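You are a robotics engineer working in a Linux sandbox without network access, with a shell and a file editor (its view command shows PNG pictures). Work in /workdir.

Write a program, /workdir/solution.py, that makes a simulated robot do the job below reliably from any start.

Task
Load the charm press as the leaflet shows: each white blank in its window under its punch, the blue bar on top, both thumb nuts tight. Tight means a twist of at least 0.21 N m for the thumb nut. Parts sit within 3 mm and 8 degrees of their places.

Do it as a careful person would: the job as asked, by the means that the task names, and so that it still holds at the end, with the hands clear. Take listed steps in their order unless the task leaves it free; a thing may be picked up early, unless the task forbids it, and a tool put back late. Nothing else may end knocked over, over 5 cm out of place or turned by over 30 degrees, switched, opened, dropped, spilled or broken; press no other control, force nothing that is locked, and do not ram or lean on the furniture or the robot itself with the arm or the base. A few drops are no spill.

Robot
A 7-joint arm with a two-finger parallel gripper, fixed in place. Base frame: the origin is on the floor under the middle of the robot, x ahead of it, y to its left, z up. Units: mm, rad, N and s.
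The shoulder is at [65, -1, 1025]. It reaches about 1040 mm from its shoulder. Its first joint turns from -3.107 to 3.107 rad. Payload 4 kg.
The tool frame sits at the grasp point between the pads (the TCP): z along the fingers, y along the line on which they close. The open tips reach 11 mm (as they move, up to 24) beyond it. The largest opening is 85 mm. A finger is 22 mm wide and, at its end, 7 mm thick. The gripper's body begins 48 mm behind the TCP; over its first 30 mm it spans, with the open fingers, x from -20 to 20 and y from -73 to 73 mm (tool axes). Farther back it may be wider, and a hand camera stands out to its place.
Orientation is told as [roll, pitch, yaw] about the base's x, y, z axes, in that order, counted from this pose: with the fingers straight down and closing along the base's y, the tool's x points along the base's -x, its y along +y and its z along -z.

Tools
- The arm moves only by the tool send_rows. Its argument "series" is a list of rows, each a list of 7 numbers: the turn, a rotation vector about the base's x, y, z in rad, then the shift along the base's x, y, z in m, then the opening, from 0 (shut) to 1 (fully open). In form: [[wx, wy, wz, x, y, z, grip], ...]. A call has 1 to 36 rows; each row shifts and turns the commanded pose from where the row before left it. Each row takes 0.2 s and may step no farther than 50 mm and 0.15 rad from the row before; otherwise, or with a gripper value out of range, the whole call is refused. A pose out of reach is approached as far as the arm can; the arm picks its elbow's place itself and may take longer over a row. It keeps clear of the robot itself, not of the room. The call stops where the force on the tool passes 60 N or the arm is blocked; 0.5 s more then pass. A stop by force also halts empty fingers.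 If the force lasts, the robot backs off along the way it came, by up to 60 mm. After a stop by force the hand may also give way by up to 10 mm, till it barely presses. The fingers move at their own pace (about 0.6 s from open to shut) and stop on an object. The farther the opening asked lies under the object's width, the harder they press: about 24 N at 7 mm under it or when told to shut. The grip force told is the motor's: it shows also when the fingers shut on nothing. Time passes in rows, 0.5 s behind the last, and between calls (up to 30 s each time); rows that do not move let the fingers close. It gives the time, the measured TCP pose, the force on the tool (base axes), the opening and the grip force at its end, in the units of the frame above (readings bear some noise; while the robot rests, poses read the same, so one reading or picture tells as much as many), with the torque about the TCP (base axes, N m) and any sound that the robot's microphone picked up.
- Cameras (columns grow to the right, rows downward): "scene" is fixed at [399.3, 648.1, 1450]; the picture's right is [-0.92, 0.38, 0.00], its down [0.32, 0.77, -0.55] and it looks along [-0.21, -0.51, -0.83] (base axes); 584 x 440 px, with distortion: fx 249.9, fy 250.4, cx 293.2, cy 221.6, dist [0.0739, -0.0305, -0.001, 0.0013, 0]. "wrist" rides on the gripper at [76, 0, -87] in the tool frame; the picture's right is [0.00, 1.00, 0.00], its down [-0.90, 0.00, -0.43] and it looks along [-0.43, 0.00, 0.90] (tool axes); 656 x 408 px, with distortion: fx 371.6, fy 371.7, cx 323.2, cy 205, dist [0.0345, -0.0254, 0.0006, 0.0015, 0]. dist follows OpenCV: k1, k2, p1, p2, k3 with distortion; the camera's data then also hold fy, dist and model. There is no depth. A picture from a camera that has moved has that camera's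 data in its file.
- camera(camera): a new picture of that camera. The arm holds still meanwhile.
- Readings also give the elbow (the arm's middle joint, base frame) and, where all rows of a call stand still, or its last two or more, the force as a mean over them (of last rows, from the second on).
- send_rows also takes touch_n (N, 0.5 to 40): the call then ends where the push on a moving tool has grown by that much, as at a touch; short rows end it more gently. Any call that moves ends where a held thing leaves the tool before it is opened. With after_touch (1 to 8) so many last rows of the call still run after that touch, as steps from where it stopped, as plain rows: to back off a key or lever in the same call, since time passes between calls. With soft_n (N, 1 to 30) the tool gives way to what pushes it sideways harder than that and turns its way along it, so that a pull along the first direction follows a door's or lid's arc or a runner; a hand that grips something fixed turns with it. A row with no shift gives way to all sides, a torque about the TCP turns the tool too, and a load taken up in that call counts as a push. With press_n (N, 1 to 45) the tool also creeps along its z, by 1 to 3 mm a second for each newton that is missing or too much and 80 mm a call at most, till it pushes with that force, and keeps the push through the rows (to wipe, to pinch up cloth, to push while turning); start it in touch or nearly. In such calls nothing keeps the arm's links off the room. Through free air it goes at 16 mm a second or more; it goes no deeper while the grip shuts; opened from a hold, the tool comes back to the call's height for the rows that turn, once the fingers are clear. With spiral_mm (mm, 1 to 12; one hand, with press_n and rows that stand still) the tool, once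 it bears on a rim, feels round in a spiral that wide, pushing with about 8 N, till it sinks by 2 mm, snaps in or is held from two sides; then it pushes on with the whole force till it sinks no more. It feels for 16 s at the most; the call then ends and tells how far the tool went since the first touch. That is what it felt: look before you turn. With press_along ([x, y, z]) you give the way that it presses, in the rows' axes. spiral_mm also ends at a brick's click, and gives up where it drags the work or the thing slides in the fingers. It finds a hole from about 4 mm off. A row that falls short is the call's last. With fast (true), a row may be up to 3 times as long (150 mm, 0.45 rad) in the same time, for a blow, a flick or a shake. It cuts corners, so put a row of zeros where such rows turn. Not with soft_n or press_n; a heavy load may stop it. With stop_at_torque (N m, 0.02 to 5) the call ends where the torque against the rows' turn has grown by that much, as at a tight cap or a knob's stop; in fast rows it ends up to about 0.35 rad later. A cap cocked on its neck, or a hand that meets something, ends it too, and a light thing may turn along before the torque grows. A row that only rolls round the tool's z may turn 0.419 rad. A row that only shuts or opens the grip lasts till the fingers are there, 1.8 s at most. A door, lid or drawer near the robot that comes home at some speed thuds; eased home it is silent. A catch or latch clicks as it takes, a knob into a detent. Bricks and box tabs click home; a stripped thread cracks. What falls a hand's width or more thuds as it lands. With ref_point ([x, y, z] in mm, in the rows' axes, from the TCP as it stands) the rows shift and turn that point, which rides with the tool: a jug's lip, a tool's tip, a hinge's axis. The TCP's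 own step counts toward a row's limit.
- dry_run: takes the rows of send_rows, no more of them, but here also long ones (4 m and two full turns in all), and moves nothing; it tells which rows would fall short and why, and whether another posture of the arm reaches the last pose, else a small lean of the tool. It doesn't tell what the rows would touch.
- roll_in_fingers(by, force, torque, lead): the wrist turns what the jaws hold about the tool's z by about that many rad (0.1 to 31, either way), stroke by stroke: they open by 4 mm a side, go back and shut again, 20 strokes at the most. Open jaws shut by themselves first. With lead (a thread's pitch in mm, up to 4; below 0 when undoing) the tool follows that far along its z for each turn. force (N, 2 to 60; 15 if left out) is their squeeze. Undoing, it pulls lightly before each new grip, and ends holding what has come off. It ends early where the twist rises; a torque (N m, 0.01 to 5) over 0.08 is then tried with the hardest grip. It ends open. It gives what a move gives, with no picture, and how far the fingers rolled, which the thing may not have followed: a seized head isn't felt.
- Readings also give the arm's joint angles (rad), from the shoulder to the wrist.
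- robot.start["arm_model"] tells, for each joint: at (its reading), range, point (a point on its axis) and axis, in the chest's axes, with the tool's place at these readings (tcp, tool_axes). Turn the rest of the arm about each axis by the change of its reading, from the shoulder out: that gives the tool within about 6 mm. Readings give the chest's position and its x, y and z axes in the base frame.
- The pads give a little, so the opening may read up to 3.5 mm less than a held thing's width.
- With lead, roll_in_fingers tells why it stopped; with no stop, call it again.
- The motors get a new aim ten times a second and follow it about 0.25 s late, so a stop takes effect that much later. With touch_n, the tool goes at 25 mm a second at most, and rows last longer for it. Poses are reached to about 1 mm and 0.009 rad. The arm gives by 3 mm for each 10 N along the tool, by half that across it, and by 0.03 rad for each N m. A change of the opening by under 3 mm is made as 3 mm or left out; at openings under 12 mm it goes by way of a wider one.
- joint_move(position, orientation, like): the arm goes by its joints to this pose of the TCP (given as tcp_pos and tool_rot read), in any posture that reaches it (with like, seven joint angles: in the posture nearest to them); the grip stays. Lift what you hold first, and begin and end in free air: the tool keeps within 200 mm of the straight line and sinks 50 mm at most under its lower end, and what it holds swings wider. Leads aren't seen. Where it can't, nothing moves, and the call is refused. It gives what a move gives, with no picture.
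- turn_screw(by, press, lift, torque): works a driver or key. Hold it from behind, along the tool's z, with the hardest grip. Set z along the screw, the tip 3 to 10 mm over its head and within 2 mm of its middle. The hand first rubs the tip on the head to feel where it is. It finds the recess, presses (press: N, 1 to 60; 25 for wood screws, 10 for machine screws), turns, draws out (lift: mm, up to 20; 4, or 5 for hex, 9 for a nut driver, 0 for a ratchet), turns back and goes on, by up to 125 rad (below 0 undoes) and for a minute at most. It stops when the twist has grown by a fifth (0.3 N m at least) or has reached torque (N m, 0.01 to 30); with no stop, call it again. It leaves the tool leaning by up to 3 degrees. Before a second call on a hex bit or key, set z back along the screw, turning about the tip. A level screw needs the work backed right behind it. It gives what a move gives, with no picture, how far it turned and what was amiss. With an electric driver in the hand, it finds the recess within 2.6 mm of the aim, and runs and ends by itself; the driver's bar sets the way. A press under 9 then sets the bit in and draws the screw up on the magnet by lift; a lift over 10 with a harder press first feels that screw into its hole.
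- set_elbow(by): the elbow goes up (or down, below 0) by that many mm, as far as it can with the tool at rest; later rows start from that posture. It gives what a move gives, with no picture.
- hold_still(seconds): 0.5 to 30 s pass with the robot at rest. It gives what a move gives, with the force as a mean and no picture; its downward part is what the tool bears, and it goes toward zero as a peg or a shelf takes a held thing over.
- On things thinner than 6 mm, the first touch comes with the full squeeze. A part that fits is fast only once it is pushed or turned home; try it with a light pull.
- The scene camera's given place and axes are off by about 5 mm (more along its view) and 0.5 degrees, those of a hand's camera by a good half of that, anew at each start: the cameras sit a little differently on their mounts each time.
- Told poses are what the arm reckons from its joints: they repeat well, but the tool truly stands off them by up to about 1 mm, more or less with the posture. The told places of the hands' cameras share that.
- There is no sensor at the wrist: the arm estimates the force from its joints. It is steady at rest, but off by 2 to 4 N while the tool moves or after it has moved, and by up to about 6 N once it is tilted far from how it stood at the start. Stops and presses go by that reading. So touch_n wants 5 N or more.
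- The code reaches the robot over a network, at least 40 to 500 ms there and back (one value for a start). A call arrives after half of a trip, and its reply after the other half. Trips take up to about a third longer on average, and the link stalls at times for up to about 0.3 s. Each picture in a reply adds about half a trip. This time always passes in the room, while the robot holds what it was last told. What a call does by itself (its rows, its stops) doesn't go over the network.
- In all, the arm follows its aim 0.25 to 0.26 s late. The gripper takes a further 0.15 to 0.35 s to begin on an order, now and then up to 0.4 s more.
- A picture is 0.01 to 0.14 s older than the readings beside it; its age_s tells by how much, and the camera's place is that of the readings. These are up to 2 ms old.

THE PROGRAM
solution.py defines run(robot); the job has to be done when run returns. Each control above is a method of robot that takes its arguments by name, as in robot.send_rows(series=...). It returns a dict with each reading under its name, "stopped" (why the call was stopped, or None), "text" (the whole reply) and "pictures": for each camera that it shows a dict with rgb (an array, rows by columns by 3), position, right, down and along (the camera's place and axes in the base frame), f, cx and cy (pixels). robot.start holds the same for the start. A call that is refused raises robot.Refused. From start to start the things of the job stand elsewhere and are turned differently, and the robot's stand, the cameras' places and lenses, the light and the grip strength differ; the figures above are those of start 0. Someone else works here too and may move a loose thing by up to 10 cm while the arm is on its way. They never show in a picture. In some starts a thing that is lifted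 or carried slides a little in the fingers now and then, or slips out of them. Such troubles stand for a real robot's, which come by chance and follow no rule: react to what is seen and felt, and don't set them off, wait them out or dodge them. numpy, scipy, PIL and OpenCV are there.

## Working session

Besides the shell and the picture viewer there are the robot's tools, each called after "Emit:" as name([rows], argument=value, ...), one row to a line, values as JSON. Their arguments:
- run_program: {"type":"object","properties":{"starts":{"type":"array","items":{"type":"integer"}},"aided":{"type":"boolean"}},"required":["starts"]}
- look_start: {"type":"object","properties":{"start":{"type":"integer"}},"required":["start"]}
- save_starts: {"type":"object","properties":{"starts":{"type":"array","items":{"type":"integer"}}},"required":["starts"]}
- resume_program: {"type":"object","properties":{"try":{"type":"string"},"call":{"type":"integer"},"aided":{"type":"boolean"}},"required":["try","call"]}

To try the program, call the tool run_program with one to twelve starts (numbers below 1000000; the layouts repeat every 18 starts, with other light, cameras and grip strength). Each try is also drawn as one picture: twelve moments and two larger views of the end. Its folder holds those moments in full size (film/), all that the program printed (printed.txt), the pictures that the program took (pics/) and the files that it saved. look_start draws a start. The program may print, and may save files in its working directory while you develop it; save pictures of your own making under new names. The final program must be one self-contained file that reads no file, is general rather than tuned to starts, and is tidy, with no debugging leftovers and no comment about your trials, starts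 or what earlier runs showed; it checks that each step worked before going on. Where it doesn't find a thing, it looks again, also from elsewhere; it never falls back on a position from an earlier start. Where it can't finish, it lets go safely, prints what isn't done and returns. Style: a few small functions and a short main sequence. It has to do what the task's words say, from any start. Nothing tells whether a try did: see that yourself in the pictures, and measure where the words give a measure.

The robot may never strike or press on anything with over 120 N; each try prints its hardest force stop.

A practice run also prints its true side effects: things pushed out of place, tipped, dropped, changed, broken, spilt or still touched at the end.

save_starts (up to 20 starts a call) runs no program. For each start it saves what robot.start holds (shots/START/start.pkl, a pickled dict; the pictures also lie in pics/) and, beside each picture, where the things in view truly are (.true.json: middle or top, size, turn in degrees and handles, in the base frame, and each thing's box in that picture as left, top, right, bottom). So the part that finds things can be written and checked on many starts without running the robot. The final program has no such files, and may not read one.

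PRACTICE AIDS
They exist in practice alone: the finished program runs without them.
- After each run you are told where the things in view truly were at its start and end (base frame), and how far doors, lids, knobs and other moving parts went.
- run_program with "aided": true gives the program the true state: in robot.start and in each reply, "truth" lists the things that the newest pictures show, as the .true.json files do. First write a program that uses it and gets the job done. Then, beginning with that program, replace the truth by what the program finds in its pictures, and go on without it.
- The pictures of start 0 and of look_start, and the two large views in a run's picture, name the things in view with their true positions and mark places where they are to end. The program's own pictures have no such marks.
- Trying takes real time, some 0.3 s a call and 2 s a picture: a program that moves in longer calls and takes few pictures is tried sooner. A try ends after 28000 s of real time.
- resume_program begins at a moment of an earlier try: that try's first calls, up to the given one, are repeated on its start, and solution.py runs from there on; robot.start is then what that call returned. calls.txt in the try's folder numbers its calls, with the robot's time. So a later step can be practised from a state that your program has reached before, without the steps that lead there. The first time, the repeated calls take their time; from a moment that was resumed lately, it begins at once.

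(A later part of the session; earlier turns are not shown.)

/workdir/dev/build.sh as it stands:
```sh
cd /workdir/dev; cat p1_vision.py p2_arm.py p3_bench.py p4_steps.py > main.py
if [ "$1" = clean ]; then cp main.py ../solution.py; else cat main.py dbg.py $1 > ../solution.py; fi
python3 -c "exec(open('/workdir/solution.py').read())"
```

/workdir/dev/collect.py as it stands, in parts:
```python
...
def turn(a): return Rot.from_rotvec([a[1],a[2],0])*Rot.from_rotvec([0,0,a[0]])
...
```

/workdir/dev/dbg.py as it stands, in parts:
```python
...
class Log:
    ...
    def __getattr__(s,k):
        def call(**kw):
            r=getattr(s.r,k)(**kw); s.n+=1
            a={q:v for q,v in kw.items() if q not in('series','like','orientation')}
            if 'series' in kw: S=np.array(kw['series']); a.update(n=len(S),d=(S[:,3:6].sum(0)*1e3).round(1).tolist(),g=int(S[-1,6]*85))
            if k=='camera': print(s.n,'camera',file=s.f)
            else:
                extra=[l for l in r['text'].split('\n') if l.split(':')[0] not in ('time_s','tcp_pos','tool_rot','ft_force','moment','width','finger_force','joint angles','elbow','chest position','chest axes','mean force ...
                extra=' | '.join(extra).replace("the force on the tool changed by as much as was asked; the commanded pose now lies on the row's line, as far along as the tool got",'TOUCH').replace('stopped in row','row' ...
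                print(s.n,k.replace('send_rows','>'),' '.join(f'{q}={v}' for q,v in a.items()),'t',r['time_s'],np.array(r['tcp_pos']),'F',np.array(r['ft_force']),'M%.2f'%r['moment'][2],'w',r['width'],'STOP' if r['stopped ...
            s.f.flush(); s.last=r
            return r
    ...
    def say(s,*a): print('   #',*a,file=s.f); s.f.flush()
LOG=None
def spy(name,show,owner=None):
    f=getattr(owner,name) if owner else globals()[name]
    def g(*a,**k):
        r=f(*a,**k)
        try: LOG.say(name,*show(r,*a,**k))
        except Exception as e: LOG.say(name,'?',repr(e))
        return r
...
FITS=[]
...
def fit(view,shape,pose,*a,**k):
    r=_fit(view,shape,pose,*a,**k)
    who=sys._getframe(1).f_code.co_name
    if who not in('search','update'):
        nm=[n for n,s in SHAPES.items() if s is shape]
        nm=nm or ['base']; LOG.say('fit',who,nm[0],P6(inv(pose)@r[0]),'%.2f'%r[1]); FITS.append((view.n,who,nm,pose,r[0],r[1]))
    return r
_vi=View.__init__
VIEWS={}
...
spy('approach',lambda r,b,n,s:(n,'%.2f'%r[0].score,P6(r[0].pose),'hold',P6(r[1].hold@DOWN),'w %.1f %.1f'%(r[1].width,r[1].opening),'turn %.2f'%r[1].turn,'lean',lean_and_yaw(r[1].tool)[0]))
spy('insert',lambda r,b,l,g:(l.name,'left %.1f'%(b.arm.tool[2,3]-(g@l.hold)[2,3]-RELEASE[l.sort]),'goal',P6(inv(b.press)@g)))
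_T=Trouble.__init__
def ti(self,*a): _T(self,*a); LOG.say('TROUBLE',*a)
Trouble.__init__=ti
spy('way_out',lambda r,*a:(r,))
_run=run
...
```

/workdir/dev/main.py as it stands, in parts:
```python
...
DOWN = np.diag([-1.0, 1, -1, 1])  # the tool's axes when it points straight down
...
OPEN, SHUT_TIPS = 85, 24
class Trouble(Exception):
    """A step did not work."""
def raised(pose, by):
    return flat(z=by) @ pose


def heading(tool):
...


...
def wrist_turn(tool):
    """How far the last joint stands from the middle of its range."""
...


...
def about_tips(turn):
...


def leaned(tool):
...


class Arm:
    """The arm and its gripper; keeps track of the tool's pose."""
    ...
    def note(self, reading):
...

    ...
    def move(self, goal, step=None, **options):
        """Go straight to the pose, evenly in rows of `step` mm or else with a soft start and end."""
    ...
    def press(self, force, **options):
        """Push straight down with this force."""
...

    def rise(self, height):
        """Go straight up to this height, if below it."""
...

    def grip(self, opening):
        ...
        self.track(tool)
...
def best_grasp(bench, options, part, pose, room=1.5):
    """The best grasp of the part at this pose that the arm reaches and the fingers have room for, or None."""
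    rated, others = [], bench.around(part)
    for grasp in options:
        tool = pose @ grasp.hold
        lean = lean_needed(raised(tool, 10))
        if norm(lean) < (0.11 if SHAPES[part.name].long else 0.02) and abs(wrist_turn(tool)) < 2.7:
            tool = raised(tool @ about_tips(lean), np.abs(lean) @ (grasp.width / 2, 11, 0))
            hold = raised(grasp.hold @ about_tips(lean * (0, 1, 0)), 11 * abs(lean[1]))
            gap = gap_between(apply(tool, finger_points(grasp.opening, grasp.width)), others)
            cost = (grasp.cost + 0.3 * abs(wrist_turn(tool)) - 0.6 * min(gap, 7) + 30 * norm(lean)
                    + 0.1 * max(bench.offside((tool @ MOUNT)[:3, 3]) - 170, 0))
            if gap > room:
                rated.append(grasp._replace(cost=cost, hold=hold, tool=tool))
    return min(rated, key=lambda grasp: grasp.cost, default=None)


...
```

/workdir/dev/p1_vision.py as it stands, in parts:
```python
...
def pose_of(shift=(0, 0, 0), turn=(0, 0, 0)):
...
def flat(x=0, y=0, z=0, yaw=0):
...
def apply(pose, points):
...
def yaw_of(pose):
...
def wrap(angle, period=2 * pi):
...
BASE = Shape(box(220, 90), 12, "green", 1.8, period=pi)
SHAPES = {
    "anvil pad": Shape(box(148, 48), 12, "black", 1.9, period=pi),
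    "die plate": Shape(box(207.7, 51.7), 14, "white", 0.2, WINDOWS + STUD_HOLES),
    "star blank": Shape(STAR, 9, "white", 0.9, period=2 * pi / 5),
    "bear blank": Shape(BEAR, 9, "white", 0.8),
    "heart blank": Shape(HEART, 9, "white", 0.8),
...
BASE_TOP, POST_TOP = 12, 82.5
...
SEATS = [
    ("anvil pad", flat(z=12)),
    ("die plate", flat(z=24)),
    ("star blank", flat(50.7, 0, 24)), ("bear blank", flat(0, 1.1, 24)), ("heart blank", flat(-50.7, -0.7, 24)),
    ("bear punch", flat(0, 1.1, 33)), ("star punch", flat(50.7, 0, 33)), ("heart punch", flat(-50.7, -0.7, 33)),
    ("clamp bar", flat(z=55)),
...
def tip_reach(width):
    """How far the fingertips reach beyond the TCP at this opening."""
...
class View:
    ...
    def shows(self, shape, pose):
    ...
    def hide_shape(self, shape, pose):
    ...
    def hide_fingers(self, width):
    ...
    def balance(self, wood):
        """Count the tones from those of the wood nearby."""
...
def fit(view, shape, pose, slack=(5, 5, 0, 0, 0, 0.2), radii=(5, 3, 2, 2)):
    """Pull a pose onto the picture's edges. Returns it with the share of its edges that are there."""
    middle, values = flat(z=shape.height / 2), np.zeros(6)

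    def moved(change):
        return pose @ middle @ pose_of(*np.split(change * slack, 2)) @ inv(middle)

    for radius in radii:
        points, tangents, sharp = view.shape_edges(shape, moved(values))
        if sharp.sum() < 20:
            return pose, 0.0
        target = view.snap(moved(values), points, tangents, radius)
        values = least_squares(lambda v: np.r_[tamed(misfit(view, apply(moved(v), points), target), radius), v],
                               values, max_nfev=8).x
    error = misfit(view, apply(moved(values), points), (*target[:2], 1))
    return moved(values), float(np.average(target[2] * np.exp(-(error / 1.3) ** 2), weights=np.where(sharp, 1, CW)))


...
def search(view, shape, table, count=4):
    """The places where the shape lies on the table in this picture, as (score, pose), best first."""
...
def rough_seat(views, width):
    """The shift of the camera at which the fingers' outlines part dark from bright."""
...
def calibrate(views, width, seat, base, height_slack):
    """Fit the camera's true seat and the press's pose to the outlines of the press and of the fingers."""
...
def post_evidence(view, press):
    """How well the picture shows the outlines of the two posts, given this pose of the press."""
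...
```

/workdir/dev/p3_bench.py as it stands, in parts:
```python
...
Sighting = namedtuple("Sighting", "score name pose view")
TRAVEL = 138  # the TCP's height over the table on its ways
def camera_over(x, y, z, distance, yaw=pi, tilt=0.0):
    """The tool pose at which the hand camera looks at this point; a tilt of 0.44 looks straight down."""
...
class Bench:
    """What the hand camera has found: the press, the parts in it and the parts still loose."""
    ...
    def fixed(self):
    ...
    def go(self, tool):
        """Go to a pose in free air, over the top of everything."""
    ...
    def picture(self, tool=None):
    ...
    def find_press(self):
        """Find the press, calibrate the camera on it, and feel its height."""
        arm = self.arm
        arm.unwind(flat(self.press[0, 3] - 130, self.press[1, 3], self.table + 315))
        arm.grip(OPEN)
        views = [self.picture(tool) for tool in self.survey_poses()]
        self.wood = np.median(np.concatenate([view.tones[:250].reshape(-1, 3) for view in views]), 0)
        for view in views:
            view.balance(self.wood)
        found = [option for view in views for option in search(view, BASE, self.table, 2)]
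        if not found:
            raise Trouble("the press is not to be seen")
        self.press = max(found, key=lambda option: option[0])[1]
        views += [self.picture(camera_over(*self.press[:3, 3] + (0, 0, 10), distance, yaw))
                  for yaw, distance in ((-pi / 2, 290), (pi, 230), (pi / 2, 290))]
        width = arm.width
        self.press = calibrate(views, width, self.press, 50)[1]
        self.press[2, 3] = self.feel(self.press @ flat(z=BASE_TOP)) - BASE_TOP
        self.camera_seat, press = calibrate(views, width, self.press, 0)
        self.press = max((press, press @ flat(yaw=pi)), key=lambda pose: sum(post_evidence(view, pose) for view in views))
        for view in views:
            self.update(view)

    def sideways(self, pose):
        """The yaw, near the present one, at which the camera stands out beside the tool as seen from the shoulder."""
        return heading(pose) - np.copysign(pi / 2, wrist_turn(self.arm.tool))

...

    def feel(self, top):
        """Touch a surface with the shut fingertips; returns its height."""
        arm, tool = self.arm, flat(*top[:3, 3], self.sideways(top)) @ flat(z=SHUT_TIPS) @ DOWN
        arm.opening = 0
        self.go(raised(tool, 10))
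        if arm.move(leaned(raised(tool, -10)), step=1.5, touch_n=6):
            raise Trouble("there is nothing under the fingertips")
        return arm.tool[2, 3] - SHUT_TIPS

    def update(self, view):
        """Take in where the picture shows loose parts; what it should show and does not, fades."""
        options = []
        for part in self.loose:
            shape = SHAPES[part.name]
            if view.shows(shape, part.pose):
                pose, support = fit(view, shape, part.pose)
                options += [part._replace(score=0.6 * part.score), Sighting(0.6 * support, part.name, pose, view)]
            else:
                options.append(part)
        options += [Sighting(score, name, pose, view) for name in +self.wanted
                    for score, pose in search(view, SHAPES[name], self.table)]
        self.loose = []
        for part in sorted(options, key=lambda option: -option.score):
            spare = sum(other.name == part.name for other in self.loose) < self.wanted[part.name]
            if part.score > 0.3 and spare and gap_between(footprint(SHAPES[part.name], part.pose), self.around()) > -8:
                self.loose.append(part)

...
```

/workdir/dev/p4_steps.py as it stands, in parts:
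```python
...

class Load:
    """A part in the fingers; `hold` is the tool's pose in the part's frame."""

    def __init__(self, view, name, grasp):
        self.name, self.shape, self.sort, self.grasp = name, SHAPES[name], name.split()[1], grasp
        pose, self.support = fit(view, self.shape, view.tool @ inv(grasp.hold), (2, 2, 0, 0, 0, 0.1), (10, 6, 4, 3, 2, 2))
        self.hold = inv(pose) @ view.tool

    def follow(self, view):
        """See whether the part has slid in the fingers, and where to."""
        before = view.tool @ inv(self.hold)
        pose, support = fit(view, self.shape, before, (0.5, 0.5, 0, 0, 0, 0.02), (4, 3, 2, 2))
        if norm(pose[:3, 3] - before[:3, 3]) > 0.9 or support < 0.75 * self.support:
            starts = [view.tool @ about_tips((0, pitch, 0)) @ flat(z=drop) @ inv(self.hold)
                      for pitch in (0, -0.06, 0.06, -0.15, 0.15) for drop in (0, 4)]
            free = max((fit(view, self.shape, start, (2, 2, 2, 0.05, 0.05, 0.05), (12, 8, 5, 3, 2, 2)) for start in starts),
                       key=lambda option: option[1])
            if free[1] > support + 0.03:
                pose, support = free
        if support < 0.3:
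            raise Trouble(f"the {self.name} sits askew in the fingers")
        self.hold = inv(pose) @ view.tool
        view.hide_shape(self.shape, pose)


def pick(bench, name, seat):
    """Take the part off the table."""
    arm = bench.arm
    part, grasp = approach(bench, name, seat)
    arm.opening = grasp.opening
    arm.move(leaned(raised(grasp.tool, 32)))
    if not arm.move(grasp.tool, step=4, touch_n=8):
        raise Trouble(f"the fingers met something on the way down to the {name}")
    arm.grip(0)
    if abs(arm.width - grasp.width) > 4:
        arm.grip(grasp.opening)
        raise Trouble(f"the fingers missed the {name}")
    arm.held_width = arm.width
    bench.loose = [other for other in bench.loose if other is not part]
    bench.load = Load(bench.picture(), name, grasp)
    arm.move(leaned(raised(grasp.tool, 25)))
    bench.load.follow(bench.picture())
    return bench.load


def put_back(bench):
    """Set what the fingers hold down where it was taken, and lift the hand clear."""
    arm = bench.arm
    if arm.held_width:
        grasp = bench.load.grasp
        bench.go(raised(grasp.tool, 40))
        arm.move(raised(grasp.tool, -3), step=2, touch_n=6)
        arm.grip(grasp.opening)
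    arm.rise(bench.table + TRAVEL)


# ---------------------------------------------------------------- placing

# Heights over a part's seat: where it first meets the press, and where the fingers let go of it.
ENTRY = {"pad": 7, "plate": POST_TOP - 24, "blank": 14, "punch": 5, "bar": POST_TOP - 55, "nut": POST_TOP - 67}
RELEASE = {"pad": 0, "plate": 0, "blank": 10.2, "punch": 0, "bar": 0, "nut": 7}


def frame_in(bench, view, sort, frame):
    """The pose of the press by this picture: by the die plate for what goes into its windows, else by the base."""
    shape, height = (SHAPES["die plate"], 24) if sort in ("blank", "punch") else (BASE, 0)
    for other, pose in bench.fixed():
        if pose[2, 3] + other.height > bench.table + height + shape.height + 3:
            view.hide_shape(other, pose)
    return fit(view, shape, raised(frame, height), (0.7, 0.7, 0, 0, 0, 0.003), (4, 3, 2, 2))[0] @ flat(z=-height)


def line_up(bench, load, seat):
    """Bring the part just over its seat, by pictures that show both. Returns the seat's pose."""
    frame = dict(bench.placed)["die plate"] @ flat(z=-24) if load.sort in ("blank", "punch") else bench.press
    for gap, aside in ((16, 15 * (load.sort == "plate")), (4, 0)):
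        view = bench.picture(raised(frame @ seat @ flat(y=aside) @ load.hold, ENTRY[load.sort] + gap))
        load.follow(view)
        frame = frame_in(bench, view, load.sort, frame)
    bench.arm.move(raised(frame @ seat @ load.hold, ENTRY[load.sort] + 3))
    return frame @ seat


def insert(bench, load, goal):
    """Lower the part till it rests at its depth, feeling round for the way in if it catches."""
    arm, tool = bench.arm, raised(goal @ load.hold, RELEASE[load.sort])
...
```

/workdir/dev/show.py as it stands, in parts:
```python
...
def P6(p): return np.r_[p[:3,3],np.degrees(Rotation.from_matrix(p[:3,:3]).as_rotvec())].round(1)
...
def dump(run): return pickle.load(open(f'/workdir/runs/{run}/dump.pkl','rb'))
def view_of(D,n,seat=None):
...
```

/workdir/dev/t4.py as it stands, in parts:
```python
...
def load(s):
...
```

```bash
cd /workdir/dev; export OMP_NUM_THREADS=1; cat > k5.py <<'E'
import sys
exec(open('/workdir/dev/show.py').read().split("if __name__")[0])
from multiprocessing import Pool
S=pickle.load(open('/tmp/seats.pkl','rb'))
def work(r):
    cv2.setNumThreads(1); seat,press=S[r]; out=[]; sup=[]
    D=dump(r)
    for f in D['fits']:
        if f[1]=='__init__':
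            V=view_of(D,f[0],seat); sh=SHAPES[f[2][0]]; name=f[2][0]
            p,s0=fit(V,sh,f[3],(2,2,0,0,0,.1),(10,6,4,3,2,2)); hold=inv(p)@V.tool
        if f[1]=='follow':
            V=view_of(D,f[0],seat); before=V.tool@inv(hold)
            p,s=fit(V,sh,before,(.5,.5,0,0,0,.02),(4,3,2,2)); d=(inv(V.tool)@p-inv(V.tool)@before)[:3,3]
            if norm(d)>.6 or s<.65:
                starts=[V.tool@flat(x)@about_tips((0,pitch,0))@inv(hold) for pitch in (0,-.1,.1) for x in np.arange(-7.5,8,2.5)]
                q,t=max((fit(V,sh,st,(2,2,2,.05,.05,.05),(8,5,3,2,2)) for st in starts),key=lambda o:o[1])
                m=inv(V.tool)@q@hold; tips=apply(m,(0,0,20))-(0,0,20)
                if t>s+.06 or s<.4: out.append(' '.join(map(str,(r[-2:],f[0],name,'%.2f -> %.2f'%(s0,s),d[:2],'free %.2f'%t,'***' if t>s+.12 else '',tips.round(1),P6(m)[3:]))))
                if t>s+.12: p,s=q,t
            hold=inv(p)@V.tool; sup.append((name,s))
    return out,sup
with Pool(2) as P: R=P.map(work,list(S))
for o,_ in R: print('\n'.join(o))
A=sum((s for _,s in R),[])
print({n:np.percentile([s for m,s in A if m==n],[0,50]).round(2).tolist() for n in SHAPES})
E
time python3 k5.py
```

```text
18 37 anvil pad 0.89 -> 0.62 [-0.01  0.04] free 0.68  [ 0.3 -0.1  0.5] [1.1 1.1 0.2]
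18 62 die plate 0.51 -> 0.50 [-0.   -0.01] free 0.77 *** [-1.4  1.1  2.6] [-5.4 -0.3  0.2]
18 67 die plate 0.51 -> 0.43 [-0.07 -0.54] free 0.71 *** [ 0.1 -0.1  1.6] [ 2.9  2.2 -0.2]
18 107 bear blank 0.58 -> 0.64 [-0.1   0.11] free 0.83 *** [ 2.   0.  -2.9] [0.4 2.4 1.1]
18 111 bear blank 0.58 -> 0.44 [0.77 0.19] free 0.81 *** [-0.9 -0.1  2.7] [-0.   0.5 -0.1]
18 130 heart blank 0.62 -> 0.64 [-0.2 -0.3] free 0.72  [ 0.8  0.  -1.6] [-0.3  2.5  0.2]
18 157 bear punch 0.72 -> 0.64 [0.14 0.01] free 0.80 *** [ 0.4  0.1 -0.6] [ 0.2  2.3 -0.2]
18 243 thumb nut 0.63 -> 0.54 [-0.01 -0.04] free 0.60  [ 2.3  0.1 -2.5] [0.  1.1 0.2]
18 247 thumb nut 0.63 -> 0.61 [0.03 0.08] free 0.74 *** [ 2.   0.1 -2.2] [-0.1  0.7  0. ]
18 269 thumb nut 0.56 -> 0.56 [ 0.04 -0.01] free 0.66  [ 2.2  0.1 -2.4] [-0.2  0.8  0. ]
18 273 thumb nut 0.56 -> 0.61 [0.11 0.13] free 0.73  [ 2.   0.1 -2.1] [-0.3  0.5  0. ]
18 275 thumb nut 0.56 -> 0.59 [-0.06 -0.06] free 0.69  [-2.7 -0.3  2.6] [-0.5 -5.1  0.1]
19 197 heart punch 0.62 -> 0.55 [0.01 0.12] free 0.78 *** [ 0.5 -0.3 -0.9] [ 0.2  1.7 -0.6]
19 220 clamp bar 0.68 -> 0.64 [0.05 0.23] free 0.78 *** [ 0.1  0.1 -1.7] [ 0.  -0.7 -0.1]
19 238 thumb nut 0.57 -> 0.52 [-0.03  0.03] free 0.65 *** [ 1.8  0.1 -2.1] [-0.6 -0.6 -0.1]
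19 263 thumb nut 0.56 -> 0.55 [ 0.05 -0.04] free 0.63  [-2.4 -0.1  2.7] [ 2.1 -5.4 -0. ]
19 267 thumb nut 0.56 -> 0.58 [-0.    0.08] free 0.71 *** [-2.2  0.1  2.4] [-1.  -5.2 -0.3]
21 63 die plate 0.62 -> 0.58 [-0.05 -0.02] free 0.67  [ 0.2  0.  -0.7] [ 0.9  0.  -0.2]
21 67 die plate 0.62 -> 0.51 [0.22 0.12] free 0.77 *** [ 0.5  0.2 -0.1] [ 0.5  2.3 -0.2]
21 116 bear blank 0.57 -> 0.64 [0.02 0.06] free 0.78 *** [ 1.6 -0.3 -2.6] [-1.2  2.3 -2. ]
21 138 heart blank 0.47 -> 0.48 [-0.12  0.  ] free 0.61 *** [ 1.3  0.3 -2.1] [ 0.2  0.9 -0.6]
21 160 bear punch 0.48 -> 0.62 [0.13 0.09] free 0.80 *** [ 1.2  0.3 -1.3] [-0.5  1.9 -1.6]
21 204 heart punch 0.42 -> 0.56 [0.56 0.19] free 0.63  [ 0.5  0.2 -0.2] [0.4 2.2 0.4]
21 208 heart punch 0.42 -> 0.57 [ 0.06 -0.11] free 0.80 *** [ 0.8 -0.2 -1.1] [1.3 2.  1. ]
21 248 thumb nut 0.47 -> 0.47 [-0.06  0.01] free 0.61 *** [-2.2 -0.3  2.3] [ 0.8 -5.   0.1]
21 272 thumb nut 0.52 -> 0.41 [-0.02  0.05] free 0.55 *** [-2.5 -0.1  2.6] [ 0.5 -5.9  0.1]
22 70 die plate 0.31 -> 0.28 [ 0.01 -0.02] free 0.73 *** [0.8 0.5 2.8] [-5.9 -0.2  0.9]
22 84 die plate 0.40 -> 0.39 [0.09 0.11] free 0.73 *** [-0.1  0.4  2. ] [-5.8  0.2  0.7]
22 98 die plate 0.31 -> 0.27 [-0.05  0.01] free 0.72 *** [0.7 0.5 2.8] [-5.3  0.3  0.8]
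22 127 die plate 0.27 -> 0.28 [-0.01 -0.01] free 0.70 *** [-0.2  0.5  3. ] [-5.2 -0.1  0.9]
22 141 die plate 0.41 -> 0.39 [0.03 0.04] free 0.72 *** [-0.2  0.2  1.9] [-5.9 -0.2  0.9]
23 105 bear blank 0.73 -> 0.57 [-0.01 -0.06] free 0.74 *** [ 1.5 -0.1 -1.7] [1.5 3.3 1.1]
23 109 bear blank 0.73 -> 0.50 [0.1  0.02] free 0.73 *** [-0.1  0.3  0.3] [-0.4 -3.1 -0.7]
23 206 heart punch 0.48 -> 0.62 [-0.05  0.06] free 0.78 *** [ 0.1  0.1 -0.3] [ 0.2  2.2 -0.3]
23 248 thumb nut 0.59 -> 0.53 [ 0.01 -0.08] free 0.60  [-2.3 -0.3  2.2] [ 2.  -6.6  0.2]
23 252 thumb nut 0.59 -> 0.60 [-0.03  0.01] free 0.66  [ 0.9  0.  -1.1] [-0.3 -0.4  0. ]
23 254 thumb nut 0.59 -> 0.57 [-0.01 -0.  ] free 0.65  [ 1.1  0.  -1.1] [ 0.7 -2.9 -0.1]
23 271 thumb nut 0.54 -> 0.51 [ 0.06 -0.04] free 0.62  [-2.4 -0.   2.6] [-0.5 -5.6  0.1]
23 275 thumb nut 0.54 -> 0.49 [ 0.   -0.01] free 0.67 *** [ 3.7  0.  -4.2] [ 0.1  1.7 -0.3]
24 34 anvil pad 0.83 -> 0.59 [-0.66  0.69] free 0.80 *** [-0.4  0.   2.7] [-0.1 -1.8 -0.1]
24 104 star blank 0.72 -> 0.26 [ 0.39 -0.04] free 0.78 *** [-2.5 -0.1 -0.6] [0.5 3.7 3.8]
24 165 bear punch 0.42 -> 0.57 [ 0.12 -0.03] free 0.71 *** [ 1.1  0.2 -1.4] [ 0.6  2.1 -0.3]
24 262 thumb nut 0.60 -> 0.60 [ 0.03 -0.07] free 0.69  [-2.8 -0.3  3. ] [ 0.7 -5.3  0.3]
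24 266 thumb nut 0.60 -> 0.65 [0.01 0.06] free 0.73  [ 1.1  0.  -1.4] [ 0.3  0.1 -0.2]
24 288 thumb nut 0.57 -> 0.56 [-0.06 -0.15] free 0.66  [-1.7 -0.2  1.6] [ 0.2 -4.5  0.1]
24 292 thumb nut 0.57 -> 0.60 [ 0.05 -0.04] free 0.72 *** [ 2.7  0.1 -3.1] [ 0.1  1.3 -0.1]
25 103 bear blank 0.72 -> 0.63 [0.07 0.2 ] free 0.73  [ 1.5  0.3 -2.2] [ 0.7  1.8 -0.1]
25 123 heart blank 0.82 -> 0.27 [ 1.4 -0.2] free 0.79 *** [-3.  -0.3 -0.7] [-1.3  3.7  0.7]
25 191 heart punch 0.70 -> 0.64 [0.29 0.05] free 0.91 *** [ 1.   0.  -1.1] [1.3 1.7 0.8]
25 231 thumb nut 0.55 -> 0.52 [-0.01  0.02] free 0.68 *** [ 3.   0.  -3.4] [-0.7  1.   0.1]
25 253 thumb nut 0.60 -> 0.56 [0.01 0.  ] free 0.69 *** [-0.4  0.   0.5] [ 0.5 -2.4  0.1]
26 106 bear blank 0.55 -> 0.61 [ 0.13 -0.02] free 0.73  [ 1.   0.1 -1.2] [ 0.3 -0.1 -0.1]
26 110 bear blank 0.55 -> 0.64 [-0.03  0.05] free 0.74  [ 1.1  0.2 -1.6] [0.5 0.8 0. ]
26 112 bear blank 0.55 -> 0.63 [0.02 0.35] free 0.71  [ 1.1  0.2 -1.6] [ 0.2  0.8 -0.2]
26 150 bear punch 0.53 -> 0.59 [0.09 0.01] free 0.84 *** [ 0.9 -0.3 -1.2] [-0.3  1.9 -0.6]
26 198 heart punch 0.69 -> 0.62 [ 0.08 -0.04] free 0.84 *** [ 0.4 -0.3 -0.7] [1.7 1.8 0.4]
26 238 thumb nut 0.55 -> 0.51 [-0.   -0.04] free 0.60  [-2.4 -0.2  2.7] [ 0.5 -5.7  0.1]
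26 242 thumb nut 0.55 -> 0.52 [0.04 0.04] free 0.65 *** [-1.2 -0.2  0.9] [ 1.4 -9.1  0.3]
26 261 thumb nut 0.53 -> 0.52 [-0.01  0.03] free 0.62  [-2.1 -0.   2.5] [ 1.6 -6.3 -0. ]
26 265 thumb nut 0.53 -> 0.53 [ 0.06 -0.05] free 0.69 *** [ 2.7  0.1 -3.1] [ 0.3  1.  -0.1]
27 62 die plate 0.40 -> 0.40 [0.02 0.08] free 0.77 *** [-0.9  0.   2.9] [-5.3  0.2  0.6]
27 76 die plate 0.39 -> 0.39 [ 0.04 -0.  ] free 0.77 *** [-1.  0.  3.] [-5.1  0.1  0.8]
27 90 die plate 0.47 -> 0.45 [0.01 0.  ] free 0.77 *** [-0.2  0.1  1.8] [-4.9  0.   0.9]
27 143 bear blank 0.72 -> 0.54 [-0.1  -0.12] free 0.64  [ 1.5 -0.1 -2.1] [-0.1  2.4  0. ]
27 147 bear blank 0.72 -> 0.60 [ 0.42 -0.04] free 0.70  [ 1.1 -0.1 -0.8] [ 0.  -0.4  0.1]
27 149 bear blank 0.72 -> 0.60 [0.07 0.1 ] free 0.68  [ 0.4 -0.1 -0.4] [-0.5 -0.9 -0.1]
27 169 heart blank 0.57 -> 0.62 [-0.13  0.06] free 0.72  [ 1.5 -0.2 -2.4] [-0.5  1.4 -0.2]
27 171 heart blank 0.57 -> 0.63 [ 0.03 -0.01] free 0.74  [ 1.7 -0.3 -2.5] [-0.3  1.8  0.8]
27 187 bear punch 0.56 -> 0.53 [ 0.51 -0.05] free 0.79 *** [ 0.6 -0.  -0.2] [ 1.6  2.5 -0.1]
27 191 bear punch 0.56 -> 0.53 [-0.22  0.22] free 0.69 *** [ 0.5  0.3 -1. ] [-0.9 -0.2 -0.5]
27 231 heart punch 0.59 -> 0.61 [ 0.11 -0.03] free 0.68  [ 0.9 -0.6 -0.7] [-0.2 -0.9  3.2]
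27 235 heart punch 0.59 -> 0.56 [0.01 0.11] free 0.69 *** [ 0.8 -0.1 -1. ] [0.1 2.4 1.3]
27 275 thumb nut 0.56 -> 0.53 [0.05 0.06] free 0.66 *** [-2.4  0.   2.5] [ 0.2 -5.7  0.1]
27 298 thumb nut 0.53 -> 0.50 [0.04 0.02] free 0.65 *** [-2.6  0.1  2.7] [ 0.5 -5.9  0.4]
28 52 die plate 0.72 -> 0.64 [-0.07  0.02] free 0.70  [-1.3 -0.   1. ] [-0.  -0.1 -0.1]
28 56 die plate 0.72 -> 0.62 [-0.12  0.08] free 0.73  [-1.1 -0.1  1. ] [ 0.  -0.3 -0.1]
28 58 die plate 0.72 -> 0.63 [-0.   -0.02] free 0.74  [-1.  -0.1  1. ] [-0.2 -0.3  0.1]
28 118 heart blank 0.64 -> 0.63 [-0.02 -0.06] free 0.90 *** [ 0.3 -0.5 -0.5] [-0.3  3.2 -1.3]
28 184 heart punch 0.60 -> 0.63 [-0.38 -0.57] free 0.72  [-0.1 -0.5 -0.6] [0.7 1.4 1.3]
28 228 thumb nut 0.56 -> 0.58 [ 0.02 -0.06] free 0.71 *** [ 0.3 -0.1 -0.3] [ 0.1 -1.9 -0.1]
28 249 thumb nut 0.58 -> 0.61 [-0.03  0.  ] free 0.70  [ 1.9  0.  -2.3] [ 0.2  0.7 -0.5]
28 253 thumb nut 0.58 -> 0.60 [-0.   -0.06] free 0.68  [ 1.5  0.  -1.8] [ 0.3  0.3 -0.1]
28 255 thumb nut 0.58 -> 0.64 [0.05 0.03] free 0.73  [ 1.8  0.1 -2.1] [0.1 0.6 0. ]
29 56 die plate 0.69 -> 0.43 [-0.15  0.78] free 0.67 *** [0.2 0.  1.1] [-0.2  3.   0. ]
29 122 heart blank 0.66 -> 0.64 [0.05 0.05] free 0.78 *** [-0.1  0.4  0.5] [-1.3 -2.4 -2.2]
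29 140 bear punch 0.55 -> 0.58 [ 0.13 -0.23] free 0.83 *** [ 0.8 -0.2 -1.8] [-0.2  6.1  1.2]
29 190 heart punch 0.73 -> 0.64 [ 0.   -0.06] free 0.72  [ 0.2 -0.2 -0.3] [1.2 0.7 1.9]
29 230 thumb nut 0.61 -> 0.60 [-0.01 -0.06] free 0.71  [ 1.1  0.  -1.3] [-0.4 -0.6 -0.1]
29 234 thumb nut 0.61 -> 0.57 [0.07 0.08] free 0.73 *** [ 2.1  0.1 -2.3] [-0.5  0.5  0.1]
29 252 thumb nut 0.56 -> 0.58 [ 0.02 -0.03] free 0.70 *** [ 1.7  0.  -1.8] [ 0.8 -0.3 -0.4]
31 52 die plate 0.43 -> 0.41 [-0.02  0.  ] free 0.76 *** [ 0.6 -0.4  1.6] [-1.5  0.1  0.1]
31 102 bear blank 0.70 -> 0.61 [0.15 0.32] free 0.73 *** [ 0.8  0.3 -1. ] [ 0.5 -0.6 -0.3]
31 120 heart blank 0.63 -> 0.63 [0.02 0.03] free 0.81 *** [ 0.8  0.3 -1.3] [-0.6  3.7 -0.4]
31 124 heart blank 0.63 -> 0.64 [0.   0.07] free 0.79 *** [-0.7  0.   1.5] [-0.3 -5.7 -1.2]
31 190 heart punch 0.68 -> 0.63 [-0.01  0.12] free 0.79 *** [-0.3  0.4  0.2] [ 0.1  2.1 -1.3]
31 230 thumb nut 0.59 -> 0.55 [-0.01 -0.07] free 0.68 *** [ 1.   0.  -1.2] [-0.  -0.7  0.1]
31 252 thumb nut 0.48 -> 0.44 [0.03 0.03] free 0.63 *** [-2.  -0.1  2.1] [ 0.2 -6.5 -0. ]
{'anvil pad': [0.5, 0.65], 'die plate': [0.58, 0.73], 'star blank': [0.68, 0.75], 'bear blank': [0.54, 0.7], 'heart blank': [0.61, 0.71], 'star punch': [0.7, 0.74], 'bear punch': [0.64, 0.72], 'heart punch': [0.56, 0.69], 'clamp bar': [0.68, 0.78], 'thumb nut': [0.51, 0.66]}
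real	1m11.838s
user	2m12.031s
sys	0m0.652s
```

```bash
cd /workdir/dev; export OMP_NUM_THREADS=1; cat t5.py; python3 - <<'E'
s=open('p3_bench.py').read()
s=s.replace('''        if norm(lean) < (0.11 if SHAPES[part.name].long else 0.02) and abs(wrist_turn(tool)) < 2.7:
''','''        if abs(lean[0]) < 0.03 and abs(lean[1]) < (0.11 if SHAPES[part.name].long else 0.02) and abs(wrist_turn(tool)) < 2.7:
''').replace('''            hold = raised(grasp.hold @ about_tips(lean * (0, 1, 0)), 11 * abs(lean[1]))
''','').replace("hold=hold, tool=tool","hold=inv(pose) @ tool, tool=tool")
open('p3_bench.py','w').write(s)
E
cat p1_vision.py p2_arm.py p3_bench.py p4_steps.py > main.py; time python3 t5.py
```

```text
exec(open('/workdir/dev/main.py').read())
import pickle,json,time
np.set_printoptions(precision=1,suppress=True,linewidth=170)
from lib import data
BX=[613,663,563,613,663,663,513,563,513,663,513,613,613,613,663,513,563,563];BY=[200,50,200,150,100,100,250,200,100,150,150,100,100,250,150,150,150,150]
for s in range(18):
    st=pickle.load(open(f'/workdir/shots/{s}/start.pkl','rb'))
    class R: start=st
    b=Bench(Arm(R)); g=b.press[:2,3]-(BX[s],BY[s]); b.press=flat(BX[s],BY[s],735,-pi/2)
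    T={}
    for r in data(s):
        for t in r['truth']: T[t['name'],tuple(t['centre'])]=t
    for t in T.values():
        if t['name'] in SHAPES: b.loose.append(Sighting(1,t['name'],flat(*t['centre'][:2],735,np.radians(t['yaw']))@flat(y=-1.9*('star' in t['name'])),None))
    out=[]; t0=time.time()
    for name,seat in SEATS:
        p=b.sighting(name); o=grasps(b,name,seat); g_=best_grasp(b,o,p,p.pose)
        if g_ is None:
            try: out.append((name,way_out(b,o,p)[:2].round().tolist()))
            except Trouble: out.append((name,'STUCK'))
        elif g_.opening-g_.width<10: out.append((name,'tight'))
        if g_ and norm(lean_and_yaw(g_.tool)[0])>.001: out.append((name,'lean',lean_and_yaw(g_.tool)[0].round(2).tolist(),round(norm(apply(g_.tool,(0,0,-WRIST))-SHOULDER))))
        b.loose=[q for q in b.loose if q is not p]; b.placed.append((name,b.press@seat))
    print(s,g,out,'%.1f'%(time.time()-t0))
0 [ 3. -4.] [] 0.4
1 [  5. -10.] [('die plate', 'lean', [0.0, -0.0, 0.0], 723), ('heart punch', [-30.0, 12.0])] 0.4
2 [ 1. -8.] [] 0.4
3 [15. -6.] [('bear blank', [-6.0, 15.0])] 0.4
4 [-3. -8.] [('die plate', [-40.0, 0.0])] 0.4
5 [5. 4.] [('die plate', [24.0, 0.0])] 0.5
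6 [11. -2.] [('anvil pad', 'lean', [0.04, -0.05, 0.0], 723)] 0.4
7 [-3. -4.] [] 0.4
8 [  3. -20.] [] 0.4
9 [  5. -22.] [('die plate', 'STUCK'), ('bear blank', [-24.0, 0.0])] 0.5
10 [  3. -14.] [] 0.4
11 [3. 4.] [('heart punch', 'lean', [-0.0, -0.01, 0.0], 723)] 0.4
12 [ -5. -12.] [] 0.4
13 [-1.  2.] [('die plate', 'lean', [0.01, -0.02, 0.0], 723)] 0.3
14 [  5. -10.] [('die plate', 'lean', [0.0, -0.01, 0.0], 723)] 0.4
15 [-5. 26.] [] 0.4
16 [ 1. -6.] [] 0.4
17 [  5. -10.] [] 0.4
real	0m7.748s
user	0m7.474s
sys	0m0.204s
```

```bash
cd /workdir/dev; export OMP_NUM_THREADS=1; cat > k7.py <<'E'
import sys,json
exec(open('/workdir/dev/show.py').read().split("if __name__")[0])
from multiprocessing import Pool
S=pickle.load(open('/tmp/seats.pkl','rb'))
def work(a):
    global CW
    r,CW=a; cv2.setNumThreads(1); seat,press=S[r]; D=dump(r); ns=[n for n in sorted(D['views']) if n>0][:7]
    T=json.load(open('/workdir/shots/%d/pics/000_scene.true.json'%(int(r[-2:])%18)))['things']
    good=[];bad=[]
    for n in ns:
        V=view_of(D,n,seat)
        for name,sh in SHAPES.items():
            for sc,p in search(V,sh,press[2,3]):
                t=[t for t in T if t['name']==name and norm(t['centre'][:2]-p[:2,3])<6 and (name=='thumb nut' or abs(wrap(yaw_of(p)-np.radians(t['yaw']),sh.period))<.15)]
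                if V.shows(sh,p): (good if t else bad).append((name,round(sc,2),r[-2:],n))
    return good,bad
for cw in (1e-6,1):
    with Pool(2) as P: R=P.map(work,[(r,cw) for r in S])
    G=sum((g for g,_ in R),[]); B=sum((b for _,b in R),[])
    print(cw,{n:(np.percentile([g[1] for g in G if g[0]==n],[0,10,50]).round(2).tolist(),sorted([float(b[1]) for b in B if b[0]==n])[-2:]) for n in SHAPES})
E
time python3 k7.py
```

```text
1e-06 {'anvil pad': ([0.3, 0.58, 0.83], [0.33000001311302185, 0.36000001430511475]), 'die plate': ([0.49, 0.58, 0.65], [0.1599999964237213, 0.23000000417232513]), 'star blank': ([0.45, 0.62, 0.69], [0.3700000047683716, 0.4099999964237213]), 'bear blank': ([0.47, 0.56, 0.69], [0.3799999952316284, 0.38999998569488525]), 'heart blank': ([0.58, 0.61, 0.72], [0.4000000059604645, 0.41999998688697815]), 'star punch': ([0.48, 0.57, 0.74], [0.15000000596046448, 0.23999999463558197]), 'bear punch': ([0.46, 0.57, 0.77], [0.3199999928474426, 0.3400000035762787]), 'heart punch': ([0.51, 0.6, 0.72], [0.2199999988079071, 0.23000000417232513]), 'clamp bar': ([0.49, 0.64, 0.75], [0.2800000011920929, 0.28999999165534973]), 'thumb nut': ([0.35, 0.6, 0.68], [0.25, 0.25999999046325684])}
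1 {'anvil pad': ([0.2, 0.44, 0.75], [0.3199999928474426, 0.3199999928474426]), 'die plate': ([0.52, 0.61, 0.67], [0.18000000715255737, 0.23000000417232513]), 'star blank': ([0.33, 0.64, 0.73], [0.25999999046325684, 0.28999999165534973]), 'bear blank': ([0.47, 0.61, 0.73], [0.27000001072883606, 0.28999999165534973]), 'heart blank': ([0.63, 0.66, 0.75], [0.33000001311302185, 0.3400000035762787]), 'star punch': ([0.5, 0.58, 0.73], [0.11999999731779099, 0.23999999463558197]), 'bear punch': ([0.47, 0.59, 0.74], [0.25999999046325684, 0.30000001192092896]), 'heart punch': ([0.54, 0.63, 0.71], [0.23000000417232513, 0.25]), 'clamp bar': ([0.46, 0.65, 0.76], [0.3100000023841858, 0.3199999928474426]), 'thumb nut': ([0.41, 0.56, 0.67], [0.2199999988079071, 0.23000000417232513])}
real	2m33.869s
user	5m1.651s
sys	0m1.973s
```

```bash
cd /workdir/dev; export OMP_NUM_THREADS=1; python3 - <<'E'
s=open('p1_vision.py').read()
s=s.replace("float(np.average(target[2] * np.exp(-(error / 1.3) ** 2), weights=np.where(sharp, 1, CW)))","float(np.mean(target[2] * np.exp(-(error / 1.3) ** 2)))").replace("CW = 1\n\n\n","")
open('p1_vision.py','w').write(s)

s=open('p3_bench.py').read()
s=s.replace("if abs(lean[0]) < 0.03 and abs(lean[1]) < (0.11","if norm(lean) < (0.11")
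old=s[s.index("        self.wood = np.median("):s.index("    def sideways")]
s=s.replace(old,'''        self.wood = np.median(np.concatenate([view.tones[:250].reshape(-1, 3) for view in views]), 0)
        width, seat = arm.width, pose_of(rough_seat(views, arm.width))
        for view in views:
            view.camera = view.camera @ seat
            view.hide_fingers(width)
            view.balance(self.wood)
        found = [option for view in views for option in search(view, BASE, self.table, 2)]
        if not found:
            raise Trouble("the press is not to be seen")
        self.camera_seat, self.press = seat, max(found, key=lambda option: option[0])[1]
        views += [self.picture(camera_over(*self.press[:3, 3] + (0, 0, 10), distance, yaw))
                  for yaw, distance in ((-pi / 2, 290), (pi, 230), (pi / 2, 290))]
        seat, self.press = calibrate(views, width, seat, self.press, 50)
        self.press[2, 3] = self.feel(self.press @ flat(z=BASE_TOP)) - BASE_TOP
        self.camera_seat, press = calibrate(views, width, seat, self.press, 0)
        self.press = max((press, press @ flat(yaw=pi)), key=lambda pose: sum(post_evidence(view, pose) for view in views))
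        for view in views:
            self.update(view)

''')
old=s[s.index("    def feel("):s.index("    def update(")]
s=s.replace(old,'''    def feel(self, top, yaw=None, margin=10):
        """Touch a surface with the shut fingertips, from the margin over it; returns its height."""
        arm, tool = self.arm, flat(*top[:3, 3], self.sideways(top) if yaw is None else yaw) @ flat(z=SHUT_TIPS) @ DOWN
        arm.opening = 0
        self.go(raised(tool, margin))
        if arm.move(leaned(raised(tool, -6)), step=1.5, touch_n=6):
            raise Trouble("there is nothing under the fingertips")
        return arm.tool[2, 3] - SHUT_TIPS

''')
s=s.replace("                pose, support = fit(view, shape, part.pose)\n","""                aloft = part.pose[2, 3] > self.table + 5
                pose, support = fit(view, shape, part.pose, (5, 5, aloft, 0.05 * aloft, 0.05 * aloft, 0.2))
""")
open('p3_bench.py','w').write(s)

s=open('p4_steps.py').read()
old=s[s.index("class Load:"):s.index("def pick(")]
s=s.replace(old,'''class Load:
    """A part in the fingers; `hold` is the tool's pose in the part's frame."""

    def __init__(self, view, name, grasp):
        self.name, self.shape, self.sort, self.grasp = name, SHAPES[name], name.split()[1], grasp
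        slack = (2, 2, 0.5, 0.01, 0, 0.1) if self.shape.long else (2, 2, 0, 0, 0, 0.1)
        pose, self.support = fit(view, self.shape, view.tool @ inv(grasp.hold), slack, (10, 6, 4, 3, 2, 2))
        self.hold = inv(pose) @ view.tool

    def follow(self, view):
        """See whether the part has slid in the fingers, and where to."""
        before = view.tool @ inv(self.hold)
        pose, support = fit(view, self.shape, before, (0.5, 0.5, 0, 0, 0, 0.02), (4, 3, 2, 2))
        if norm(pose[:3, 3] - before[:3, 3]) > 0.6 or support < max(0.75 * self.support, 0.4):
            starts = [view.tool @ flat(x) @ about_tips((0, pitch, 0)) @ inv(self.hold)
                      for pitch in (0, -0.1, 0.1) for x in np.arange(-7.5, 8, 2.5)]
            slid = max((fit(view, self.shape, start, (2, 2, 1, 0.05, 0.05, 0.05), (8, 5, 3, 2, 2)) for start in starts),
                       key=lambda option: option[1])
            if slid[1] > support + 0.12:
                pose, support = slid
        if support < 0.35:
            raise Trouble(f"the {self.name} sits askew in the fingers")
        self.hold, self.support = inv(pose) @ view.tool, support
        view.hide_shape(self.shape, pose)


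''')
old=s[s.index("def put_back("):]
s=s.replace(old,'''def put_back(bench):
    """Set what the fingers hold down where it was taken, and lift the hand clear."""
    arm = bench.arm
    if arm.held_width:
        grasp = bench.load.grasp
        bench.go(raised(grasp.tool, 20))
        arm.move(raised(grasp.tool, -6), step=2, touch_n=6)
        arm.grip(grasp.opening)
    arm.rise(bench.table + TRAVEL)


# ---------------------------------------------------------------- placing

# Heights over a part's seat: where it first meets the press, and where it comes to rest.
ENTRY = {"pad": 7, "plate": POST_TOP - 24, "blank": 14, "punch": 5, "bar": POST_TOP - 55, "nut": POST_TOP - 67}
THREAD = 7


def frame_in(bench, view, sort, frame):
    """The pose of the press by this picture: by the die plate for what goes into its windows, else by the base."""
    shape, height = (SHAPES["die plate"], 24) if sort in ("blank", "punch") else (BASE, 0)
    for other, pose in bench.fixed():
        if pose[2, 3] + other.height > bench.table + height + shape.height + 3:
            view.hide_shape(other, pose)
    return fit(view, shape, raised(frame, height), (0.7, 0.7, 0, 0, 0, 0.003), (4, 3, 2, 2))[0] @ flat(z=-height)


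def line_up(bench, load, seat):
    """Bring the part just over its seat, by pictures that show both. Returns the seat's pose."""
    frame = dict(bench.placed)["die plate"] @ flat(z=-24) if load.sort in ("blank", "punch") else bench.press
    for gap, aside in ((18, 15 * (load.sort == "plate")), (5, 0)):
        view = bench.picture(raised(frame @ seat @ flat(y=aside) @ load.hold, ENTRY[load.sort] + gap))
        load.follow(view)
        frame = frame_in(bench, view, load.sort, frame)
    bench.arm.move(raised(frame @ seat @ load.hold, ENTRY[load.sort] + 3))
    return frame @ seat


def insert(bench, load, goal):
    """Lower the part as far as it or the fingers can go, feeling round for the way in if it catches."""
    arm, tool = bench.arm, goal @ load.hold
    if load.sort == "blank":
        tool = raised(tool, goal[2, 3] + ENTRY["blank"] + tip_reach(arm.width) - tool[2, 3])
    arm.move(raised(tool, -6), step=2.5 if ENTRY[load.sort] > 20 else 1.5, touch_n=9)
    for options in ({}, {"spiral_mm": 3}):
        if arm.tool[2, 3] - tool[2, 3] > 1.5:
            arm.press(12, **options)
    if arm.tool[2, 3] - tool[2, 3] > 2:
        raise Trouble(f"the {load.name} does not go in")


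def stands_proud(bench, name, pose, yaw):
    """By how much the part's top is felt to stand higher than it should."""
    spot = {"plate": pose @ flat(0, -21), "nut": flat(*pose[:3, 3], yaw) @ flat(0, 13)}.get(name.split()[1], pose)
    top = raised(spot, ENTRY["blank"] if "blank" in name else SHAPES[name].height)
    return bench.feel(top, yaw, 14) - top[2, 3]


def place(bench, load, seat):
    """Put the held part into its seat, let go, and check by eye and by touch that it sits there."""
    arm = bench.arm
    goal = raised(line_up(bench, load, seat @ flat(yaw=load.grasp.turn)), THREAD * (load.sort == "nut"))
    insert(bench, load, goal)
    arm.grip(arm.width + 10)
    arm.rise(bench.table + TRAVEL)
    arm.grip(OPEN)
    pose, support = fit(bench.picture(), load.shape, goal, (1, 1, 0, 0, 0, 0.02), (4, 3, 2, 2))
    proud = stands_proud(bench, load.name, pose, arm.yaw)
    if proud > 1.8:
        bench.loose.append(Sighting(1, load.name, raised(pose, proud + 5 * (load.sort == "blank")), None))
        raise Trouble(f"the {load.name} stands {proud:.0f} mm too high")
    bench.placed.append((load.name, pose))
    bench.wanted[load.name] -= 1


def install(bench, name, seat):
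    """Fetch a part and seat it, starting over when something goes wrong."""
    for _ in range(6):
        try:
            put_back(bench)
            return place(bench, pick(bench, name, seat), seat)
        except Trouble as trouble:
            print(f"Trying again: {trouble}.")
    raise Trouble(f"the {name} could not be put in")


# ---------------------------------------------------------------- the nuts

PITCH, TWIST = 1.25, 0.35


def run_down(bench, nut, height):
    """Roll the nut down its stud to this height over the table, or till it is tight. Returns its pose and whether it is."""
    arm, shape = bench.arm, SHAPES["thumb nut"]
    tool = flat(*nut[:3, 3], heading(nut) - pi) @ flat(z=4 + tip_reach(2 * shape.radius)) @ DOWN
    arm.opening = 46
    bench.go(raised(tool, 22))
    if not arm.move(tool, step=3, touch_n=8):
        raise Trouble("the fingers met something on the way down to the thumb nut")
    left, tight = (nut[2, 3] - bench.table - height) / PITCH * 2 * pi, False
    while left > 0.5 and not tight:
        arm.note(arm.robot.roll_in_fingers(by=float(min(left, 30)), force=15, torque=TWIST, lead=PITCH))
        left -= arm.reading["fingers rolled"]
        tight = bool(arm.reading["stopped"])
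    arm.rise(arm.tool[2, 3] + 30)
    return raised(nut, stands_proud(bench, "thumb nut", nut, arm.yaw)), tight


def tighten(bench):
    """Run both nuts down, so that the bar stays level, and tighten them in turn."""
    nuts = [pose for name, pose in bench.placed if name == "thumb nut"]
    for which, height in ((1, 68.5), (0, 63), (1, 63), (0, 63)):
        nuts[which], tight = run_down(bench, nuts[which], height)


def run(robot):
    bench = Bench(Arm(robot))
    bench.find_press()
    for name, seat in SEATS:
        install(bench, name, seat)
    tighten(bench)
    put_back(bench)
''')
open('p4_steps.py','w').write(s)

s=open('dbg.py').read()
s=s.replace("(b.arm.tool[2,3]-(g@l.hold)[2,3]-RELEASE[l.sort])","(b.arm.tool[2,3]-(g@l.hold)[2,3])")
s=s.replace("spy('way_out'","spy('stands_proud',lambda r,b,n,p,y:(n,'%.1f'%r,P6(inv(b.press)@p)))\nspy('run_down',lambda r,b,*a:(P6(inv(b.press)@r[0]),r[1]))\nspy('way_out'")
s=s.replace("nm=nm or ['base']; LOG.say('fit',who,nm[0],P6(inv(pose)@r[0]),'%.2f'%r[1]); FITS","nm=nm or ['base']\n        if who!='<genexpr>': LOG.say('fit',who,nm[0],P6(inv(pose)@r[0]),'%.2f'%r[1])\n        if who!='<genexpr>': FITS")
s=s.replace("_T=Trouble","""_fo=Load.follow
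def fo(self,view):
    h=self.hold
    try: _fo(self,view)
    finally:
        m=inv(self.hold)@h; t=apply(m,(0,0,20))-(0,0,20)
        if norm(P6(m)[3:5])>.05 and abs(t[2])>.05 or norm(t)>1: LOG.say('SLID',self.name,t.round(1),P6(m)[3:],'%.2f'%self.support); FITS.append((view.n,'held_pose',[self.name],None,view.tool@inv(self.hold),self.support))
Load.follow=fo
_T=Trouble""")
s=s.replace("            s.f.flush(); s.last=r","            if k=='roll_in_fingers' and 'keys' not in s.__dict__: s.keys=1; print('   # keys',list(r),file=s.f)\n            s.f.flush(); s.last=r")
open('dbg.py','w').write(s)
E
grep -n "fingers rolled\|fingers_rolled" -r ../runs/010_start2/calls.txt ../runs/010_start2/printed.txt | head -3
```

```text
(no output)
```

```bash
cd /workdir/dev; export OMP_NUM_THREADS=1; python3 - <<'E'
s=open('p4_steps.py').read()
old=s[s.index("def run_down("):s.index("def run(robot)")]
s=s.replace(old,'''def run_down(bench, nut, gap):
    """Roll the nut down till it is tight or has this gap left over the bar. Returns its pose and whether it is tight."""
    arm, seat = bench.arm, flat(*nut[:2, 3], bench.table + NUT_SEAT)
    tool = flat(*nut[:3, 3], heading(nut) - pi) @ flat(z=4 + tip_reach(2 * SHAPES["thumb nut"].radius)) @ DOWN
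    arm.opening = 46
    bench.go(raised(tool, 22))
    if not arm.move(tool, step=3, touch_n=8):
        raise Trouble("the fingers met something on the way down to the thumb nut")
    left, resists = (nut[2, 3] - seat[2, 3] - gap) / PITCH * 2 * pi, False
    while left > 0.5 and not resists:
        arm.note(arm.robot.roll_in_fingers(by=float(min(left, 30)), force=15, torque=TWIST, lead=PITCH))
        left -= max(arm.reading["fingers rolled"], 0.5)
        resists = "torque" in (arm.reading["stopped"] or "")
    arm.rise(arm.tool[2, 3] + 30)
    proud = stands_proud(bench, "thumb nut", seat, arm.yaw)
    return raised(seat, proud), resists and proud < 1.5


def tighten(bench):
    """Run one nut nearly down, so that the bar stays level, and then tighten the two in turn."""
    nuts = [pose for name, pose in bench.placed if name == "thumb nut"]
    nuts[1], _ = run_down(bench, nuts[1], 1.5)
    for which in (0, 1, 0):
        for _ in range(3):
            nuts[which], tight = run_down(bench, nuts[which], -2.5)
            if tight:
                break
        else:
            raise Trouble("a thumb nut does not come tight")


''').replace("PITCH, TWIST = 1.25, 0.35","NUT_SEAT, PITCH, TWIST = 67, 1.25, 0.35")
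open('p4_steps.py','w').write(s)
E
cat > x3.py <<'E'
def _run(robot):
    arm=Arm(robot); b=Bench(arm)
    r=robot.roll_in_fingers(by=1,force=15,torque=.3,lead=1.25); print({k:v for k,v in r.items() if k not in('text','pictures')})
E
sh build.sh x3.py
```

```text
(no output)
```

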